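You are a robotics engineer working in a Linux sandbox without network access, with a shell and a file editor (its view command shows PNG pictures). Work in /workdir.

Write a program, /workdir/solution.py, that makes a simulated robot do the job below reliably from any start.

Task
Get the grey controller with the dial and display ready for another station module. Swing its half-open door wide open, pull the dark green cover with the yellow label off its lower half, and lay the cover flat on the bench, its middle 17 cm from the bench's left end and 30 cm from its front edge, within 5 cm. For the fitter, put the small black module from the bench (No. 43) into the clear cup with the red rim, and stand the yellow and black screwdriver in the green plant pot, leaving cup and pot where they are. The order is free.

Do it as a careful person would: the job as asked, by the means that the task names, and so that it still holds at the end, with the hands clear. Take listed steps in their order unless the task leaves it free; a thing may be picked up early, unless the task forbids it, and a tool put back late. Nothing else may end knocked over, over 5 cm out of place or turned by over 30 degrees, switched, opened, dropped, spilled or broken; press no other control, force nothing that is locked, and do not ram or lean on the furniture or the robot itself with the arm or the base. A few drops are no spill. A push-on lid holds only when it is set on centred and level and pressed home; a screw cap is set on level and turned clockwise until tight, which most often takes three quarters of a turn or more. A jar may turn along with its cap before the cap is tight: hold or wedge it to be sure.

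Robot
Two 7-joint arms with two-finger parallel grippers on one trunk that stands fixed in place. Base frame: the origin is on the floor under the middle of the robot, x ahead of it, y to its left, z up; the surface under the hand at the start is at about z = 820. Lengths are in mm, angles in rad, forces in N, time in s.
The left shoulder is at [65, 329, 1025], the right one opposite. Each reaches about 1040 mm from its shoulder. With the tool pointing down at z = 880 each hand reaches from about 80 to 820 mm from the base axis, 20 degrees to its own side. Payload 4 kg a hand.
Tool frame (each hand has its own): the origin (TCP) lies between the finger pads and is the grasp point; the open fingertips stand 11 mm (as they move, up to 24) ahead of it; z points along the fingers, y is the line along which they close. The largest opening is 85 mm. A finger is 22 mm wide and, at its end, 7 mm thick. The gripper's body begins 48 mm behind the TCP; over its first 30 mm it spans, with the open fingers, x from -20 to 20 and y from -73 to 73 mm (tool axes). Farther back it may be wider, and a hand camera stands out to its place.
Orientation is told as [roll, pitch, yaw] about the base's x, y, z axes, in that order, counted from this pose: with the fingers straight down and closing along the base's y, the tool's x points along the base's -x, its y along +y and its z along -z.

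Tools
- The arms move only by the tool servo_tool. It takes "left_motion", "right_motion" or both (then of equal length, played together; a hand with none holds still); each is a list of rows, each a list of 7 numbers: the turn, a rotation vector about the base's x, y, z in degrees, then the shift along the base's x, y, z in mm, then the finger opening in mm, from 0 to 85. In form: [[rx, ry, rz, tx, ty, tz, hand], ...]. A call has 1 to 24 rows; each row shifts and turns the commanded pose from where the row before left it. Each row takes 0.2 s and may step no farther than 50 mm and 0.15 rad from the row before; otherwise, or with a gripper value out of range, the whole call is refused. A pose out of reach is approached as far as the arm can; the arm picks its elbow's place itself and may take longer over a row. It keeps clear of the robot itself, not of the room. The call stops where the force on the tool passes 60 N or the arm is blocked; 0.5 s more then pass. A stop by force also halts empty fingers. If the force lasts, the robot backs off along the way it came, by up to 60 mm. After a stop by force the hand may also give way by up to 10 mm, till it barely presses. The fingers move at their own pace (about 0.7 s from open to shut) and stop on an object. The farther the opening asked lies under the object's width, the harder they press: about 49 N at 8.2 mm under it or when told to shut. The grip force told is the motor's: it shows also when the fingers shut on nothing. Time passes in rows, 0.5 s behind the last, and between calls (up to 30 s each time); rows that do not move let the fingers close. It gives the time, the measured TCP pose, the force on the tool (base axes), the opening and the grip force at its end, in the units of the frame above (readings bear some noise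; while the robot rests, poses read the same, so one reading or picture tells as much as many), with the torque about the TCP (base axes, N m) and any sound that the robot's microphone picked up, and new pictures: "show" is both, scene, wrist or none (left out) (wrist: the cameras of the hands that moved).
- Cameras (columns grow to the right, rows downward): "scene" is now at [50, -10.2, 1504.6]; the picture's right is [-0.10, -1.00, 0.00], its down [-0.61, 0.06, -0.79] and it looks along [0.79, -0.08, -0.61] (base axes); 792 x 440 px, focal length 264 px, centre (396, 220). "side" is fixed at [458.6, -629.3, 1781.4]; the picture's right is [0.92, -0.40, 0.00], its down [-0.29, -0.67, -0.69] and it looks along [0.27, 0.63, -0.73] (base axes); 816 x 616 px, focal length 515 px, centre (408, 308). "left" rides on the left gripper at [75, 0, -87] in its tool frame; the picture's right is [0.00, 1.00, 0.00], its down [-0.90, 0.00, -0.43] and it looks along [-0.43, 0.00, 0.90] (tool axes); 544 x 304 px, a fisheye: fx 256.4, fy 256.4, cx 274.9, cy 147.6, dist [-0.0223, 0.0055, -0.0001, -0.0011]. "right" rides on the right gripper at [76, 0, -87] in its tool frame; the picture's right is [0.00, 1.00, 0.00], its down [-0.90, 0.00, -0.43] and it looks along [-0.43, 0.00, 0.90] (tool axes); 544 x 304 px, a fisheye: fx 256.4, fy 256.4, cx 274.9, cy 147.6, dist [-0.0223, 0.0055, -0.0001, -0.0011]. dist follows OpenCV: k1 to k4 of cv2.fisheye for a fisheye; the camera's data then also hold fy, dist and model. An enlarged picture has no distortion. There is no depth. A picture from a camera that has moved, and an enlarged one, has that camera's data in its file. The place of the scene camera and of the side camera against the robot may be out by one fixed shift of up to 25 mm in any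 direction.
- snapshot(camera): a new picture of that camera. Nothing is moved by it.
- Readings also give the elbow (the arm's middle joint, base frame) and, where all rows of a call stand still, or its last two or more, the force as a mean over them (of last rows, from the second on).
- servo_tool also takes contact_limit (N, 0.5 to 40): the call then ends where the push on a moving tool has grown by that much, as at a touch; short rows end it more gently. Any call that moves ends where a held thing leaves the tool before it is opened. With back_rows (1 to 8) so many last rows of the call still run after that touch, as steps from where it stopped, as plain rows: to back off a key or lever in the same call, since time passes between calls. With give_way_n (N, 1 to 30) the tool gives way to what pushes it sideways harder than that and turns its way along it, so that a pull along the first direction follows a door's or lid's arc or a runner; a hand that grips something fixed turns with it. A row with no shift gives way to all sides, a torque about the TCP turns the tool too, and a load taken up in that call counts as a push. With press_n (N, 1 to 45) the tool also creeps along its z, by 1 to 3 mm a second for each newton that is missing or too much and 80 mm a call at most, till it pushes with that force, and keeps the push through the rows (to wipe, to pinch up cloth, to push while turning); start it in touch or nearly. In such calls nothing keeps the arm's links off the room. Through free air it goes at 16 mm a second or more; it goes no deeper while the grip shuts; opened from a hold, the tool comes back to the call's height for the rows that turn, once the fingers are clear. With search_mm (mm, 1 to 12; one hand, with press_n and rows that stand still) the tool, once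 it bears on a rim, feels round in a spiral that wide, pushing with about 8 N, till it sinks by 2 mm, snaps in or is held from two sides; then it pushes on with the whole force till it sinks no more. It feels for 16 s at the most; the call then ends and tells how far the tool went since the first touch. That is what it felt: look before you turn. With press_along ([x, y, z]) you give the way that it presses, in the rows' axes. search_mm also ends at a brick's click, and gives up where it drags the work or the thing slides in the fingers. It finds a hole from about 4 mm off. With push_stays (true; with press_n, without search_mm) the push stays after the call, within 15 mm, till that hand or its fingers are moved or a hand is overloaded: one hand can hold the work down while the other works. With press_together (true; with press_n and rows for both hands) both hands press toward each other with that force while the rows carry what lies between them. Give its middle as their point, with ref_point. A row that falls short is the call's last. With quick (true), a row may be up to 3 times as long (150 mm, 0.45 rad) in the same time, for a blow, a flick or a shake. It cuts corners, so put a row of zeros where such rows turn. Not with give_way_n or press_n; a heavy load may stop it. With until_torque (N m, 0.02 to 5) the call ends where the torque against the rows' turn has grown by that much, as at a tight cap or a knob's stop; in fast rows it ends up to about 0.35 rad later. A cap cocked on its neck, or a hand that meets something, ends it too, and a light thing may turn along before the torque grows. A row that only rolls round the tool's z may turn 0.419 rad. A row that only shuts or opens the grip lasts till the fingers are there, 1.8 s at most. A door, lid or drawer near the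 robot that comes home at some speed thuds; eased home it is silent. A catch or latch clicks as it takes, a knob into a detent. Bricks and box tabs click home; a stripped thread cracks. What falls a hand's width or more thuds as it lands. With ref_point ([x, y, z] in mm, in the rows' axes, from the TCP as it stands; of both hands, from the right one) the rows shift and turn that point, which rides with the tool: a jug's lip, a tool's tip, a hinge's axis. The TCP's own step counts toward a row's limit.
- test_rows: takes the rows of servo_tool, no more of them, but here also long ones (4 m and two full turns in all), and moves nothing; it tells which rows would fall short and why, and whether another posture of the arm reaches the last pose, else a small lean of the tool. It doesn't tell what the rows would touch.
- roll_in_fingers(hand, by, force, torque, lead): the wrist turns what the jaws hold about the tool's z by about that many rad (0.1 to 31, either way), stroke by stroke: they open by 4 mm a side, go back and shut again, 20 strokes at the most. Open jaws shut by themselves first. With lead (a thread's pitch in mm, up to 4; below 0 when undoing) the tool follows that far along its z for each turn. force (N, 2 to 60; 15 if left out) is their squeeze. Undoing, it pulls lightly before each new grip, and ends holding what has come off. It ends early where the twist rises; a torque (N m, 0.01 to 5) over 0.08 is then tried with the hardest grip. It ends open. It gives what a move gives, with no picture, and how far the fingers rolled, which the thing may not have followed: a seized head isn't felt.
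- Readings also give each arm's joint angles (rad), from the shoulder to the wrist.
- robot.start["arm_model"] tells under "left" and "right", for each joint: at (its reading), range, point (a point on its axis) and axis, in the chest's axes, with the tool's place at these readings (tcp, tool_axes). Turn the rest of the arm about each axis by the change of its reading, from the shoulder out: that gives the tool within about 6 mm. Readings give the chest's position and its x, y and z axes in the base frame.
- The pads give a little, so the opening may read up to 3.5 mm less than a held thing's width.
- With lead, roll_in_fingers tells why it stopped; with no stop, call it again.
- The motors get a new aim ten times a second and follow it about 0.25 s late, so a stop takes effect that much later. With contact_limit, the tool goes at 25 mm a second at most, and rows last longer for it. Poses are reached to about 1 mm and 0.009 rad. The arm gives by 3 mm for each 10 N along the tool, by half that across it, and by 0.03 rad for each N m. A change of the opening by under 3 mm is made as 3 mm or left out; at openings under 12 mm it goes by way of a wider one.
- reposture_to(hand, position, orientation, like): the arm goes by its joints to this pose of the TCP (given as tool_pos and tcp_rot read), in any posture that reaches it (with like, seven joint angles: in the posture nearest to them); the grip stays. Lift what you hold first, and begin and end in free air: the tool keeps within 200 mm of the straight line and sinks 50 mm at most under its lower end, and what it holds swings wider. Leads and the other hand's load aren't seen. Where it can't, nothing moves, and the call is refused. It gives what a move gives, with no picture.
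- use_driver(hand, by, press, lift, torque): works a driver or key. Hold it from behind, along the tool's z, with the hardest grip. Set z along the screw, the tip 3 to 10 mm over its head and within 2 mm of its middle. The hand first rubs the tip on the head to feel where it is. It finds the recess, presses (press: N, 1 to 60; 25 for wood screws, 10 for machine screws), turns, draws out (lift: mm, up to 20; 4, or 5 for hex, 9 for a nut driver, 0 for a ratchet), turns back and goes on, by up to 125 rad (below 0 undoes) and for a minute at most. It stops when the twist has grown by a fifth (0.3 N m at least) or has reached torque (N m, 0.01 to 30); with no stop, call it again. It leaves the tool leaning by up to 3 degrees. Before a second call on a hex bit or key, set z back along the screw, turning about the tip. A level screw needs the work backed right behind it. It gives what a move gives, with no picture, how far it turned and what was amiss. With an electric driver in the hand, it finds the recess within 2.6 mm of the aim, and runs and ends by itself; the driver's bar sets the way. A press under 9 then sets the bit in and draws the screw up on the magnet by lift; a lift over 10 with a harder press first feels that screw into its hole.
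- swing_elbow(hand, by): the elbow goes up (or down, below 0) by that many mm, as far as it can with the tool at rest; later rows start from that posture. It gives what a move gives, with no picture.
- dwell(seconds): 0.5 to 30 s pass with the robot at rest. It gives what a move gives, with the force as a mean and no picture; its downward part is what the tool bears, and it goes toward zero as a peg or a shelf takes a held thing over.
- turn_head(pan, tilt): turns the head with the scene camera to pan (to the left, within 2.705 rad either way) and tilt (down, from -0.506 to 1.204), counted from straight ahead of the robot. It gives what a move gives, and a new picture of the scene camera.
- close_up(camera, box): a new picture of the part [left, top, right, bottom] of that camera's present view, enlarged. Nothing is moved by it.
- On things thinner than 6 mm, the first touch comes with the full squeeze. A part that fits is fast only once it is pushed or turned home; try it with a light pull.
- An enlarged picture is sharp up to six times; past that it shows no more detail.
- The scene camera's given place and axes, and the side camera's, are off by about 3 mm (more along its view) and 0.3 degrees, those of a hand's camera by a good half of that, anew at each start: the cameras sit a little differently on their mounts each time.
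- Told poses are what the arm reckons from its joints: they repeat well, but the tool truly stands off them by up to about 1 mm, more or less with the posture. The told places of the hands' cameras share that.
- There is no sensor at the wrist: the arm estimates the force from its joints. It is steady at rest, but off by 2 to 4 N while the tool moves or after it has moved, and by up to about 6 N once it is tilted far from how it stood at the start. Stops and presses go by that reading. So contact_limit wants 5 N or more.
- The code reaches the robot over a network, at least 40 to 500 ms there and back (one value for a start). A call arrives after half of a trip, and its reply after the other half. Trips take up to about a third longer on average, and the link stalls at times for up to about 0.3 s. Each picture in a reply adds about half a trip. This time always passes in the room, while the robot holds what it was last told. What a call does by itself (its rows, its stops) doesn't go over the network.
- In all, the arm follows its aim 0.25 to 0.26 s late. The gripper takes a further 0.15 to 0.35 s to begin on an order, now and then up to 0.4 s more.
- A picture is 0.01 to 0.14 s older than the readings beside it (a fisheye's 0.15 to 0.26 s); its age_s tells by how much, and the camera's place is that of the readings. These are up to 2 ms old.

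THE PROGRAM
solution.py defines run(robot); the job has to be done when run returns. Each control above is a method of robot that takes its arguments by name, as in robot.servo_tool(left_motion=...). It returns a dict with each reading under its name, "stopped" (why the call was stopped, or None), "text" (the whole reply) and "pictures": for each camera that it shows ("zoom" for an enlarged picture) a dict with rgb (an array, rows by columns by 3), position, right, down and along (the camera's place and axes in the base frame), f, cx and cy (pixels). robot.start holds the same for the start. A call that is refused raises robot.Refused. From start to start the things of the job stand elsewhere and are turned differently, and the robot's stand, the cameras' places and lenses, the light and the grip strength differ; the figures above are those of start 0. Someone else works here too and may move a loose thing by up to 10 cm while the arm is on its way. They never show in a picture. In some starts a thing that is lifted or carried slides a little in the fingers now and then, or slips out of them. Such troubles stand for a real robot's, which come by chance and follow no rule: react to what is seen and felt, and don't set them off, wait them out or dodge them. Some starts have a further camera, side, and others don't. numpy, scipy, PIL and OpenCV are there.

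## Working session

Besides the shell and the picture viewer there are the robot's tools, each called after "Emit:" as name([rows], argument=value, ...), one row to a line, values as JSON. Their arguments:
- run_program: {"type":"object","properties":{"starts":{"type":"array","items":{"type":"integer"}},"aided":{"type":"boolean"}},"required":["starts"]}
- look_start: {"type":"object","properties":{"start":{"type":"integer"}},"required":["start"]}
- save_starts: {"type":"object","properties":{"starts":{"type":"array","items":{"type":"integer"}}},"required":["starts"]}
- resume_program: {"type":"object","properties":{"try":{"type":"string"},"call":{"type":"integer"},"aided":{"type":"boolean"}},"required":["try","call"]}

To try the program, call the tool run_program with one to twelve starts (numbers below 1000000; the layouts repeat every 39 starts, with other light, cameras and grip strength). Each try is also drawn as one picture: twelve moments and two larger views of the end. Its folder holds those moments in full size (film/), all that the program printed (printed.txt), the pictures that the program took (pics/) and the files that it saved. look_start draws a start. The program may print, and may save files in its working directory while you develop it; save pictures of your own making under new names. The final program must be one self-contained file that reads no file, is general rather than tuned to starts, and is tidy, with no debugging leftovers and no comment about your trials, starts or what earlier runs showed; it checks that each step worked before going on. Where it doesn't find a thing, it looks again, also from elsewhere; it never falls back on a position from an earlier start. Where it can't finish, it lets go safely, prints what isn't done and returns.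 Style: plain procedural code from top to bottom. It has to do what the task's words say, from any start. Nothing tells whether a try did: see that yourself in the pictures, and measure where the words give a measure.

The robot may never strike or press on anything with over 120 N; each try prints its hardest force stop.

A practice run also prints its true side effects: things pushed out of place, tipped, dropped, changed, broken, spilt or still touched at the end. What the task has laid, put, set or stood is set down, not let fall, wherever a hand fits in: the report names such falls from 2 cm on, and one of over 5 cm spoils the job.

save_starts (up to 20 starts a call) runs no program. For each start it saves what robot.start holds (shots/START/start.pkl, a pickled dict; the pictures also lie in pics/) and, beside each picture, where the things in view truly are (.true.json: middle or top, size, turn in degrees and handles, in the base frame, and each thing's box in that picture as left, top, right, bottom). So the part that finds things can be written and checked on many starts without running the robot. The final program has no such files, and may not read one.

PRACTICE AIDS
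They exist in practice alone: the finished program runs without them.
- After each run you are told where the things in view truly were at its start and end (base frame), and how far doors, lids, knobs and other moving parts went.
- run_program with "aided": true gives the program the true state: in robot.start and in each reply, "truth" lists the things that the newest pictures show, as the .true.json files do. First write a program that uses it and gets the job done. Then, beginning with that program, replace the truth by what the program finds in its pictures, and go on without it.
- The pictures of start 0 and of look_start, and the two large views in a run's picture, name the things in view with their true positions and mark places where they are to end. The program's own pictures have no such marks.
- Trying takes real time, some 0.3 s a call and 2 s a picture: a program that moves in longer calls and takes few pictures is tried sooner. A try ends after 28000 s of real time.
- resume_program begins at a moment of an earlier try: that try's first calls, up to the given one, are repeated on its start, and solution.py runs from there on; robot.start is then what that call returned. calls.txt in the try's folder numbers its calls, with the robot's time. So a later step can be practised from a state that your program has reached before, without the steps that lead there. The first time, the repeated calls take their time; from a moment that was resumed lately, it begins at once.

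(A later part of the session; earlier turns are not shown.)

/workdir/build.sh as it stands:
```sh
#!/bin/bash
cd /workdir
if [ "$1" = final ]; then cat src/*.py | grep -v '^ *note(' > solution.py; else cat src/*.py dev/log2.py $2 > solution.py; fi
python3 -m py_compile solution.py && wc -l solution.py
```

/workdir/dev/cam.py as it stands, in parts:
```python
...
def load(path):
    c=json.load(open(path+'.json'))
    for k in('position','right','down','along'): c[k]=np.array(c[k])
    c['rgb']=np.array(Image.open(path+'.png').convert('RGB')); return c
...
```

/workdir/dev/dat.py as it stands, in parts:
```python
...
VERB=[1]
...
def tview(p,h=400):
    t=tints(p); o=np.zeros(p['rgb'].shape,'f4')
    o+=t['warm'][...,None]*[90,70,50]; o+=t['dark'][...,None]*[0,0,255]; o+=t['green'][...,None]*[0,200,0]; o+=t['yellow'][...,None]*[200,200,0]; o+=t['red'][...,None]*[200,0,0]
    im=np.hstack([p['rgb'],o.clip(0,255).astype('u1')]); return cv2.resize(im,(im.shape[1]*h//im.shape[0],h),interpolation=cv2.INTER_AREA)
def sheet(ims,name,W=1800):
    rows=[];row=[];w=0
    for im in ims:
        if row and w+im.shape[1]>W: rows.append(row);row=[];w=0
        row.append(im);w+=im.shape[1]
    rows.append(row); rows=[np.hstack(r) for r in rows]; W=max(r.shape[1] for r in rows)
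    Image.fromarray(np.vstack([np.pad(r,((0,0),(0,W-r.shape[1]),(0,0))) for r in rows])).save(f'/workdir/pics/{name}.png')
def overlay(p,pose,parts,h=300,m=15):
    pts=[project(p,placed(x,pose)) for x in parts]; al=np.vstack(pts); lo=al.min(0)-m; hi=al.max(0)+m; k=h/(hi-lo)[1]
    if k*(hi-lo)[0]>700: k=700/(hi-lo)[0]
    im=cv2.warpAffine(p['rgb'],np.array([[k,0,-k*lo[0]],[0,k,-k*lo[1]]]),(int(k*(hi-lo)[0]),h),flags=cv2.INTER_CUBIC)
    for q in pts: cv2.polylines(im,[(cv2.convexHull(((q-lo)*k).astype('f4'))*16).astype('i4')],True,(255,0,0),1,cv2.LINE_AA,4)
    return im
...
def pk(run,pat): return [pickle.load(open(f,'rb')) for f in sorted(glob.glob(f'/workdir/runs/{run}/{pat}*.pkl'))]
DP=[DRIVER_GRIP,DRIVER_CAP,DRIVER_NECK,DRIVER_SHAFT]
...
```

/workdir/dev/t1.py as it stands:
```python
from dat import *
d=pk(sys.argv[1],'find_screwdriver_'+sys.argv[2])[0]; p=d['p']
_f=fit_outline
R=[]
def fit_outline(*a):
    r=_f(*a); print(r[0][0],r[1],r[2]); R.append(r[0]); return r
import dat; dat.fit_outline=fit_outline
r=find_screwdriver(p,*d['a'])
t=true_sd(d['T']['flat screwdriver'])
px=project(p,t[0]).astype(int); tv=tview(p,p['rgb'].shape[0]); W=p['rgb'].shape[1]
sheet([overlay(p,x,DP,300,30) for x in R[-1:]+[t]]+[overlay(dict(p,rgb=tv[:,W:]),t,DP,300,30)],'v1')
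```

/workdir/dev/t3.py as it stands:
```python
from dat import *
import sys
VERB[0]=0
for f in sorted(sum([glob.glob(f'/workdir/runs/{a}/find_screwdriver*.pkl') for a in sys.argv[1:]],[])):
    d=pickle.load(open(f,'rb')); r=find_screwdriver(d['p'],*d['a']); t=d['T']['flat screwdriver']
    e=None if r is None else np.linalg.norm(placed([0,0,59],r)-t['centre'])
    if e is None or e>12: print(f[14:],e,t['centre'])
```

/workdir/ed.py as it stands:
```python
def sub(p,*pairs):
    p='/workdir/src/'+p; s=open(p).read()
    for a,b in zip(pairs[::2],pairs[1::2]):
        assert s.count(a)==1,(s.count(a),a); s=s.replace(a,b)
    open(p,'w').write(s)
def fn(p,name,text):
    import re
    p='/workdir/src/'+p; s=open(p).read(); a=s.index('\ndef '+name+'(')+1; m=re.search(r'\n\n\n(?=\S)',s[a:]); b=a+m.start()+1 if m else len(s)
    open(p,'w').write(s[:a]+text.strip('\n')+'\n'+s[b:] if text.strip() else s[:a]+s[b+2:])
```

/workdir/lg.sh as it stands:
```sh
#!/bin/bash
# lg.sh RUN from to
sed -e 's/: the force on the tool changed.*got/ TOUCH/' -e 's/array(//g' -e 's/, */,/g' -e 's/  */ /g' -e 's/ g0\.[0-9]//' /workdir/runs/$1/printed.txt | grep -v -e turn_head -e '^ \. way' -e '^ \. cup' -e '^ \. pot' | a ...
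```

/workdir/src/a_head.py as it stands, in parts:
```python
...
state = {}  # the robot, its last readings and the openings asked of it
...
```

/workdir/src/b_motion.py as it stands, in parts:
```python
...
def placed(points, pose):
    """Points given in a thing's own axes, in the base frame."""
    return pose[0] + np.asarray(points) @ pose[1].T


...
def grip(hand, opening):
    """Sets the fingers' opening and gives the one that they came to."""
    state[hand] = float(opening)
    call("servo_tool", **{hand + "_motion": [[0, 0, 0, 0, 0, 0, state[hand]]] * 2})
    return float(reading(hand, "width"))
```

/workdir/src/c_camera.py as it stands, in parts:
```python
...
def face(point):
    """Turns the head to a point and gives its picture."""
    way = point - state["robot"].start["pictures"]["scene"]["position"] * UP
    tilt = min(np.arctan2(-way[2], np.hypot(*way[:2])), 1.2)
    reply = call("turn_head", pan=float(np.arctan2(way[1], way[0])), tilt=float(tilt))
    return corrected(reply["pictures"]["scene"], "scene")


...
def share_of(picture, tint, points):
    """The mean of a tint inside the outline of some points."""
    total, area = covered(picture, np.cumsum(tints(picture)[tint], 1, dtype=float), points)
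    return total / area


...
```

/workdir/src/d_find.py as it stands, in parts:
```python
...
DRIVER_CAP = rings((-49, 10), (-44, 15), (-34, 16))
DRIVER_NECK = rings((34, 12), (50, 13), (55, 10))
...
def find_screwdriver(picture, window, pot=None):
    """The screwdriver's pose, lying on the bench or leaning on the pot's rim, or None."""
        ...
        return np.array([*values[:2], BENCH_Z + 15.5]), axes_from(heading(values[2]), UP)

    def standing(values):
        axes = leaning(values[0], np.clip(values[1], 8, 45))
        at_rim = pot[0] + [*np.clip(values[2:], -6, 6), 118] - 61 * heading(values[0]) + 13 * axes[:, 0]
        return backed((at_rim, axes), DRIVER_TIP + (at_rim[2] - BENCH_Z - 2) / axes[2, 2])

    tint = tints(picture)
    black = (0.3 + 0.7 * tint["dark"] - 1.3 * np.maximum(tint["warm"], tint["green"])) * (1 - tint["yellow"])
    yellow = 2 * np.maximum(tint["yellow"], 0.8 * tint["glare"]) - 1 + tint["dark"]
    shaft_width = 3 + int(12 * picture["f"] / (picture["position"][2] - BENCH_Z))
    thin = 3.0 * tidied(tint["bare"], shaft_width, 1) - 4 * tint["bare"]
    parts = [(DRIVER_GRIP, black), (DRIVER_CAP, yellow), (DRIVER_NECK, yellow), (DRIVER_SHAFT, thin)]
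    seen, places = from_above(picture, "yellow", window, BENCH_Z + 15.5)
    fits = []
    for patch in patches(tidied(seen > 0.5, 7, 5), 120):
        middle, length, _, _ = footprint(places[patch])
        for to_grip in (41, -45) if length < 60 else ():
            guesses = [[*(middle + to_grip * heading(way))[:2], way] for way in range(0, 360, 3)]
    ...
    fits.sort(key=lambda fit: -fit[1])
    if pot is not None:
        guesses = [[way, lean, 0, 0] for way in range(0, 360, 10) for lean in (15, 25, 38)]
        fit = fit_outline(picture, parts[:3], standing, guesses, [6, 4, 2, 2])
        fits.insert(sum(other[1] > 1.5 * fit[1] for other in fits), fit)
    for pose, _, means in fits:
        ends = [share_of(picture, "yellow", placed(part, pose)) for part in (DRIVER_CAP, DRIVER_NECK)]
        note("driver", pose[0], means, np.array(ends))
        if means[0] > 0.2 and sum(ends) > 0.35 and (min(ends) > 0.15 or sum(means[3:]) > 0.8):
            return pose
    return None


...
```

```bash
cd /workdir; cd dev; sed -i "s/^sheet(.*/sheet([overlay(p,x,DP,300,30) for x in R[-1:]+[t]]+[overlay(dict(p,rgb=tv[:,W:]),t,DP,300,30)],'v1')/" t1.py; python3 -W ignore t1.py 013_start22 102
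```

```text
[ 587.4 -443.3  835.5] 188.48073156568384 [ 0.1  0.7 -0.3  0.2]
[ 587.  -446.   835.5] 188.38798800735123 [ 0.2 -0.1  0.6  0.2]
[ 586.6 -445.6  835.5] 188.2996397462322 [ 0.2 -0.1  0.6  0.2]
[ 587.8 -443.7  835.5] 188.4548538997015 [ 0.1  0.7 -0.3  0.2]
[ 466.3 -355.1  970.3] 362.529998112789 [0.1 0.8 0. ]
      . driver [ 466.3 -355.1  970.3] [0.1 0.8 0. ] [0.6 0.2]
      . driver [ 587.4 -443.3  835.5] [ 0.1  0.7 -0.3  0.2] [0.4 0.2]
      . driver [ 587.8 -443.7  835.5] [ 0.1  0.7 -0.3  0.2] [0.4 0.2]
      . driver [ 587.  -446.   835.5] [ 0.2 -0.1  0.6  0.2] [0.3 0.1]
      . driver [ 586.6 -445.6  835.5] [ 0.2 -0.1  0.6  0.2] [0.3 0.2]
```

View /workdir/pics/v1.png

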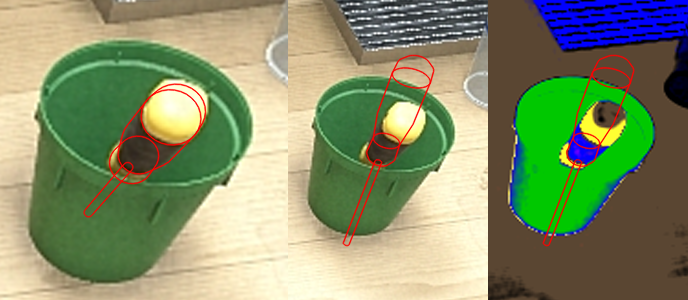

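```bash
cd /workdir && python3 - <<'E'
from ed import *
sub('d_find.py','''    black = (0.3 + 0.7 * tint["dark"] - 1.3 * np.maximum(tint["warm"], tint["green"])) * (1 - tint["yellow"])
    yellow = 2 * np.maximum(tint["yellow"], 0.8 * tint["glare"]) - 1 + tint["dark"]
''','''    bright = np.maximum(tint["yellow"], 0.9 * tint["glare"])
    black = 0.2 + (0.1 + 0.7 * tint["dark"] - 1.3 * np.maximum(tint["warm"], tint["green"])) * (1 - bright)
    yellow = 2 * bright - 1 + tint["dark"]
''','''(min(ends) > 0.15 or sum(means[3:]) > 0.8):''','''(min(ends) > 0.3 or all(means[3:] > 0.8)):''')
E
cd dev; (OMP_NUM_THREADS=1 python3 -W ignore t3.py '013_*' > /tmp/a.txt & OMP_NUM_THREADS=1 python3 -W ignore t3.py '012_*' > /tmp/b.txt; wait); cat /tmp/a.txt /tmp/b.txt
```

```text
013_start22/find_screwdriver_085_035.pkl None [387.0, -129.0, 835.0]
013_start27/find_screwdriver_073_025.pkl 26.633548365438187 [417.0, -177.0, 835.0]
012_start15/find_screwdriver_112_041.pkl 12.215080222085344 [650.0, -486.0, 927.0]
012_start15/find_screwdriver_114_045.pkl 12.1601912062333 [650.0, -486.0, 927.0]
012_start15/find_screwdriver_116_049.pkl 12.137783705081802 [650.0, -486.0, 927.0]
012_start15/find_screwdriver_120_053.pkl 13.545935985072887 [650.0, -486.0, 927.0]
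012_start20/find_screwdriver_086_034.pkl None [694.0, -433.0, 927.0]
012_start20/find_screwdriver_088_037.pkl None [694.0, -433.0, 927.0]
012_start20/find_screwdriver_090_040.pkl None [694.0, -433.0, 927.0]
012_start20/find_screwdriver_092_043.pkl None [694.0, -433.0, 927.0]
012_start20/find_screwdriver_096_047.pkl None [694.0, -433.0, 927.0]
012_start20/find_screwdriver_122_052.pkl None [694.0, -433.0, 927.0]
012_start20/find_screwdriver_124_056.pkl None [694.0, -433.0, 927.0]
012_start20/find_screwdriver_126_062.pkl None [694.0, -433.0, 927.0]
012_start20/find_screwdriver_128_065.pkl None [694.0, -433.0, 927.0]
012_start20/find_screwdriver_130_068.pkl None [694.0, -433.0, 927.0]
012_start20/find_screwdriver_132_071.pkl None [694.0, -433.0, 927.0]
012_start20/find_screwdriver_134_074.pkl None [694.0, -433.0, 927.0]
012_start20/find_screwdriver_138_078.pkl None [694.0, -433.0, 927.0]
```

```bash
cd /workdir/dev; cat > t1.py <<'E'
from dat import *
import dat
ims=[]
_f=fit_outline
def fo(*a):
    r=_f(*a); print(r[0][0],round(r[1]),r[2]); R.append(r); return r
dat.fit_outline=fo
for run,n in zip(sys.argv[1::2],sys.argv[2::2]):
    d=pk(run,'find_screwdriver_'+n)[0]; p=d['p']; R=[]
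    r=find_screwdriver(p,*d['a']); p8=dict(p,rgb=p['rgb'].clip(0,255).astype('u1'))
    tv=tview(p8,p['rgb'].shape[0]); W=p['rgb'].shape[1]; b=max(R,key=lambda r:r[1])[0]
    ims+=[overlay(p8,b,DP,300,60),overlay(dict(p,rgb=tv[:,W:]),b,DP,300,60)]
sheet(ims,'v1')
E
python3 -W ignore t1.py 013_start22 085 013_start27 073; cd ..; ./lg.sh 013_start27 67 76 | cut -c1-120
```

```text
[ 364.6 -179.3  835.5] 1909 [ 0.6  0.  -0.1 -1. ]
[ 362.7 -183.9  835.5] 3993 [ 0.8 -0.1  0.1  0.4]
[ 362.7 -184.   835.5] 3994 [ 0.8 -0.1  0.1  0.4]
[ 359.4 -192.1  835.5] 1942 [ 0.8 -0.2 -0.5 -1. ]
      . driver [ 362.7 -184.   835.5] [ 0.8 -0.1  0.1  0.4] [0.2 0.6]
      . driver [ 362.7 -183.9  835.5] [ 0.8 -0.1  0.1  0.4] [0.2 0.6]
      . driver [ 359.4 -192.1  835.5] [ 0.8 -0.2 -0.5 -1. ] [0.2 0.1]
      . driver [ 364.6 -179.3  835.5] [ 0.6  0.  -0.1 -1. ] [0.5 0.1]
[ 379.8 -189.1  835.5] 6410 [0.8 0.6 0.8 0. ]
[ 376.8 -193.3  835.5] 7477 [0.8 0.9 0.6 1.2]
[ 376.9 -193.4  835.5] 7477 [0.8 0.9 0.6 1.2]
[ 379.4 -190.2  835.5] 6414 [ 0.8  0.6  0.8 -0. ]
      . driver [ 376.8 -193.3  835.5] [0.8 0.9 0.6 1.2] [0.9 0.6]
 [67] close_up scene
 SEEN cup [746.2 -40. 867.5] ERR [-1.8 -1. -0.5]
 SEEN pot [ 576.8 -381.6 880. ] ERR [-0.2 -1.6 0. ]
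 . driver [ 369.18 -122.6 835.5 ] [0.57 0.3 0.54 0.04] [0.64 0.42]
 SEEN screwdriver [409.7 -79.7 835.5] ERR [-2.3 2.3 0.5]
== screwdriver_is_in_pot -> False 19
== stand_screwdriver_in_pot
 . choose 238 ('right',1.5,15.2,[-0.72,0.49,-1.62,2.17,-2.44,-0.84,-0.47]))
 [68] 170.0 repos r p[543.6,-241.9,1113.3] w12.1 F[-2.3,-2.6,-3.5] dq 0.03 
 [69] 171.6 repos r p[509.6,-167.6,1110.9] w12.1 F[-1.9,-2.5,-2.9] dq 0.01 
 [70] 176.5 repos r p[347.3,-145.3,953.9] w12.1 F[1.1,-1.8,-1.6] dq 0.01 
 . choose 1 ('right',1.5,8.4,[-0.71,0.48,-1.62,2.17,-2.45,-0.83,-0.46]))
 [71] 178.4 servo r p[347.3,-145.2,953.8] w62.1 F[1.2,-1.8,-1.6] 
 . choose 1 ('right',0,6.3,[-0.71,0.48,-1.62,2.17,-2.45,-0.83,-0.46]))
 T flat screwdriver [415.0,-150.0,835.0] 46.0 22 
 [72] 180.1 servo r p[356.2,-136.6,905.0] w62.1 F[1.3,-2.0,-2.2] 
 T flat screwdriver [417.0,-177.0,835.0] 49.0 5 
 [73] snapshot right
 . driver [ 376.86 -193.39 835.5 ] [0.8 0.91 0.59 1.17] [0.92 0.61]
 [74] 182.7 servo r p[344.3,-149.8,972.6] w62.1 F[-1.4,-1.3,-0.8] 
== stand_screwdriver_in_pot -> None 23
== screwdriver_is_in_pot
 [75] 188.8 repos r p[524.2,-246.5,1072.9] w62.1 F[-1.0,-3.1,-1.8] dq 0.04 
 [76] 190.6 repos r p[479.6,-304.1,1055.7] w62.1 F[-1.4,-3.1,-1.4] dq 0.01 
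```

View /workdir/pics/v1.png

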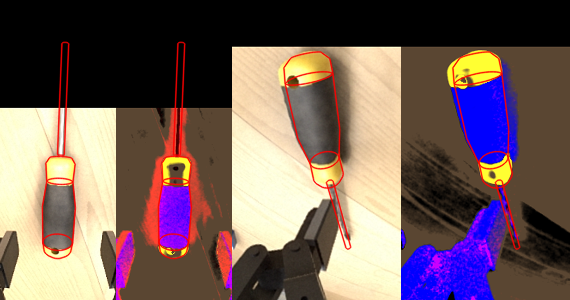

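```bash
cd /workdir/dev; cat > t8.py <<'E'
from dat import *
import dat
VERB[0]=0
_f=fit_outline
def fo(*a):
    r=_f(*a); R.append(r); return r
dat.fit_outline=fo
O=[];last=None
for f in sorted(sum([glob.glob(f'/workdir/runs/{a}/find_screwdriver*.pkl') for a in sys.argv[2:]],[])):
    d=pickle.load(open(f,'rb')); R=[]; t=d['T']['flat screwdriver']; key=(f[:-30],tuple(t['centre']),d['p'].get('model'))
    if key==last or '012_start20' in f and t['centre'][2]>900: continue
    last=key; find_screwdriver(d['p'],*d['a'])
    for pose,tot,m in R:
        e=np.linalg.norm(placed([0,0,59],pose)-t['centre']); ends=[share_of(d['p'], "yellow", placed(part, pose)) for part in (DRIVER_CAP, DRIVER_NECK)]
        flip=np.linalg.norm(placed([0,0,-55],pose)-t['centre'])<25
        if not flip: O.append([e<27,len(m)==3,d['p'].get('model')=='fisheye',t['centre'][2]>900,*m[:3],*ends,tot/max(r[1] for r in R)])
np.save(sys.argv[1],np.array(O,float))
E
(OMP_NUM_THREADS=1 python3 -W ignore t8.py /tmp/a.npy '013_*' '011_start1*' & OMP_NUM_THREADS=1 python3 -W ignore t8.py /tmp/b.npy '012_*' '011_start[237]'; wait); python3 - <<'E'
import numpy as np
np.set_printoptions(precision=2,suppress=True,linewidth=200)
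O=np.vstack([np.load('/tmp/a.npy'),np.load('/tmp/b.npy')])
O=np.c_[O,O[:,7:9].min(1),O[:,7:9].sum(1),O[:,4:7].sum(1)]
print('grip cap neck endcap endneck rel minend sumend summeans')
for k in sorted({tuple(r[:4]) for r in O}):
    s=O[(O[:,:4]==k).all(1),4:]; print('ok,standfit,hand,isstanding',np.array(k).astype(int),len(s),'min' if k[0] else 'max',s.min(0) if k[0] else s.max(0))
E
cd ..; python3 - <<'E'
import glob,re,numpy as np
for f in sorted(glob.glob('runs/01[123]*/printed.txt')):
    D={};k=0
    for l in open(f):
        if l.startswith('== '): k+=1
        m=re.search(r'INHAND (\w+) \[(.*)\]',l)
        if m: D.setdefault((k,m[1]),[]).append([float(x) for x in m[2].split()])
    for k,v in D.items():
        if np.ptp(v,axis=0).max()>5: print(f[5:-12],k[1],np.array(v).astype(int).tolist())
E
```

```text
grip cap neck endcap endneck rel minend sumend summeans
ok,standfit,hand,isstanding [0 0 0 1] 106 max [1.   0.96 0.97 0.96 0.98 0.98 0.63 1.51 2.17]
ok,standfit,hand,isstanding [0 0 1 0] 2 max [0.81 0.58 0.78 0.59 0.83 0.86 0.59 1.42 2.15]
ok,standfit,hand,isstanding [0 0 1 1] 4 max [0.85 0.97 0.93 0.98 0.95 0.31 0.   0.98 1.75]
ok,standfit,hand,isstanding [0 1 0 0] 23 max [ 0.86 -0.   -0.68  0.    0.    0.44  0.    0.    0.07]
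ok,standfit,hand,isstanding [1 0 0 0] 47 min [ 0.52 -0.18 -0.15  0.12  0.1   0.74  0.1   0.53  0.54]
ok,standfit,hand,isstanding [1 0 1 0] 46 min [ 0.62 -0.06  0.11  0.19  0.3   1.    0.19  0.75  0.81]
ok,standfit,hand,isstanding [1 1 0 1] 29 min [ 0.34  0.   -0.1   0.    0.12  1.    0.    0.65  1.12]
ok,standfit,hand,isstanding [1 1 1 1] 2 min [0.76 0.84 0.59 0.69 0.64 1.   0.64 1.33 2.19]
011_start2 screwdriver [[-56, 1, 28], [-54, 0, 33], [-54, -1, 33], [-55, -1, 33], [-52, -1, 35]]
012_start16 cover [[18, 3, 30], [18, 3, 31], [20, 3, 22]]
013_start27 screwdriver [[-57, 2, 10], [-56, 0, 15], [-56, 0, 15], [-53, 0, 20], [-54, -1, 19]]
```

```bash
cd /workdir && python3 - <<'E'
from ed import *
sub('d_find.py','''        if means[0] > 0.2 and sum(ends) > 0.35 and (min(ends) > 0.3 or all(means[3:] > 0.8)):''','''        if means[0] > 0.22 and sum(ends) > 0.35:''')
E
./lg.sh 011_start1 69 78 | grep -v -e choose -e SEEN -e '^ \. ' | cut -c1-140; ./lg.sh 013_start22 46 66 | grep -v -e choose -e 'SEEN [cps]' -e driver | cut -c1-140; grep -h 'left the tool' runs/009*/printed.txt runs/010*/printed.txt | cut -c1-120
```

```text
 [69] 158.3 servo l p[252.9,-114.5,844.8] w62.1 F[1.4,0.4,1.7] 
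 [70] 160.0 servo l p[252.8,-114.6,844.8] w33.6 g46.4 F[1.4,0.8,1.4] 
 [71] 161.3 servo l p[252.6,-114.5,880.9] w9.6 g2.0 F[-0.3,0.0,-0.3] stopped in row 3 (left hand): the held thing left the tool; the command
 [72] 162.9 servo l p[252.5,-114.6,880.9] w15.9 F[-0.1,-0.1,0.0] 
 [73] 164.4 servo l p[252.6,-114.5,880.8] w62.7 F[-0.3,-0.2,-0.1] 
 [74] 166.5 servo l p[252.2,-115.4,975.8] w62.7 F[0.3,2.5,-1.6] 
== stand_screwdriver_in_pot -> None 20
== screwdriver_is_in_pot
 [75] 170.1 repos l p[477.9,283.1,1124.9] w62.7 F[1.4,-0.8,-0.5] dq 0.03 
 [76] 173.6 repos l p[213.0,786.5,1142.9] w62.7 F[0.9,0.2,1.3] dq 0.05 
 [78] close_up scene
== screwdriver_is_in_pot -> False 21
== stand_screwdriver_in_pot
 [46] 117.5 servo r p[604.3,74.0,872.6] w4.3 g43.7 F[0.4,-2.4,2.2] 
 T station module [612.0,75.0,870.0] -82.0 8 
 [47] 118.7 servo r p[602.8,74.0,905.5] w4.3 g44.0 F[-0.3,-0.2,2.8] 
 INHAND module [-0. 3. 37.]
 T station module [606.0,-28.0,836.0] 86.0 158 
 [48] 120.4 servo r p[580.3,6.5,941.7] w0.0 g34.6 F[0.9,-1.1,3.7] stopped in row 5 (right hand): the held thing left the tool; the commanded
 [49] 122.0 servo r p[580.4,6.6,942.0] w29.9 F[0.7,-1.5,2.9] 
== put_module_in_cup -> None 14
== module_is_in_cup
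 [50] 125.5 repos r p[557.4,-184.3,1195.7] w29.9 F[1.2,-0.8,0.2] dq 0.02 
 [51] 129.8 repos r p[212.5,-787.2,1142.3] w29.9 F[0.2,-1.0,1.8] dq 0.07 
 [53] close_up scene
 . module [615.72 -28.51 831. ] [(163,[0.59])),(167,[0.6])),(164,[ 0.69,-0.5 ]))] -0.0
 [54] close_up scene
 . module [613.43 -28.22 831. ] [(6298,[0.7])),(6412,[0.73])),(6343,[ 0.83,-0.47]))] -0.0
 . module [ 324.45 -624.11 837. ] [(73,[0.13])),(98,[0.18])),(117,[0.17,0.27]))] 0.4
 SEEN module [613.4 -28.2 831. ] ERR [ 7.4 -0.2 -5. ]
== module_is_in_cup -> False 16
== put_module_in_cup
 [55] 139.9 repos r p[563.6,-223.1,1173.9] w29.9 F[0.9,-3.1,2.3] dq 0.04 
 [56] 142.2 repos r p[613.2,-28.2,963.6] w29.9 F[0.5,-1.9,1.9] dq 0.02 
 [57] 144.3 servo r p[613.2,-28.5,964.2] w54.8 F[0.7,-1.5,1.7] 
 [58] 145.6 servo r p[613.8,-27.9,913.9] w54.8 F[-0.3,-0.8,1.3] 
 [59] snapshot right
 [60] close_up right
 . module [600.23 -28.3 831. ] [(17753,[0.9])),(20322,[0.97])),(18186,[ 0.95,-0.5 ]))] -0.05
 SEEN module [600.2 -28.3 831. ] ERR [-5.8 -0.3 -5. ]
 [61] 147.2 servo r p[600.0,-28.6,913.6] w54.8 F[-1.0,-2.0,1.6] 
 [62] snapshot right
 [63] close_up right
 . module [601.56 -28.2 831. ] [(17855,[0.89])),(21298,[0.96])),(18422,[ 0.91,-0.5 ]))] -0.05
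 SEEN module [601.6 -28.2 831. ] ERR [-4.4 -0.2 -5. ]
 [64] 148.9 servo r p[601.5,-28.1,889.2] w54.8 F[0.6,-0.6,2.6] 
 [65] 151.4 servo r p[601.3,-28.1,853.9] w54.8 F[-0.6,0.1,3.1] 
 [66] 153.1 servo r p[601.5,-28.0,855.1] w22.3 g46.9 F[-0.7,0.0,3.4] 
 T station module [607.0,-29.0,871.0] 86.0 157 
  [63] 139.1 repos l p[486.3, -85.5, 1015.5] w0.0 g38.4 F[-1.1, 3.1, -0.5] dq 1.52 stopped (left hand): the held thing l
  [114] 235.6 servo r p[289.0, -171.9, 957.3] w0.0 g26.8 F[-1.0, 1.2, -0.3]  stopped in row 5 (right hand): the held thi
  [128] 266.0 servo r p[302.1, -157.7, 906.8] w0.0 g38.2 F[0.5, 0.1, -2.0]  stopped in row 2 (right hand): the held thin
  [142] 295.4 servo r p[314.3, -154.3, 1014.2] w22.3 g0.0 F[-0.6, -0.1, -0.5]  stopped in row 7 (right hand): the held t
  [49] 112.8 servo r p[654.9, 69.9, 1022.2] w0.0 g32.8 F[0.4, -0.3, 1.2]  stopped in row 6 (right hand): the held thing 
  [123] 267.8 servo l p[513.8, 120.4, 895.7] w0.0 g31.3 F[0.0, -0.6, 1.1]  stopped in row 10 (left hand): the held thing
  [44] 100.7 servo l p[607.1, 75.4, 891.6] w0.0 g39.8 F[-1.7, -0.6, 0.6]  stopped in row 5 (left hand): the held thing l
```

```bash
cd /workdir && cat > dev/drop.py <<'E'
# ---- dev: deliberate drop of the cover, to practise the recovery
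_move=move
STEPS={k:v for k,v in STEPS.items() if 'door' in k or 'cover' in k}
def move(hand,poses,pace=40.0,**o):
    if pace==45 and not state.get('dropped'):
        state['dropped']=1; rg=np.random.default_rng(int(state['robot'].start['pictures']['scene']['rgb'].sum())); s=rg.uniform(0,.4)
        a,b=poses; tw=Rotation.from_matrix(b[1]@a[1].T).as_rotvec()
        _move(hand,[a,(a[0]+s*(b[0]-a[0]),Rotation.from_rotvec(s*tw).as_matrix()@a[1])],45); print('DROP',s); grip(hand,20); face(np.array([650,0,820.])); grip(hand,0); return False
    return _move(hand,poses,pace,**o)
E
./build.sh dev dev/drop.py
```

```text
1355 solution.py
```

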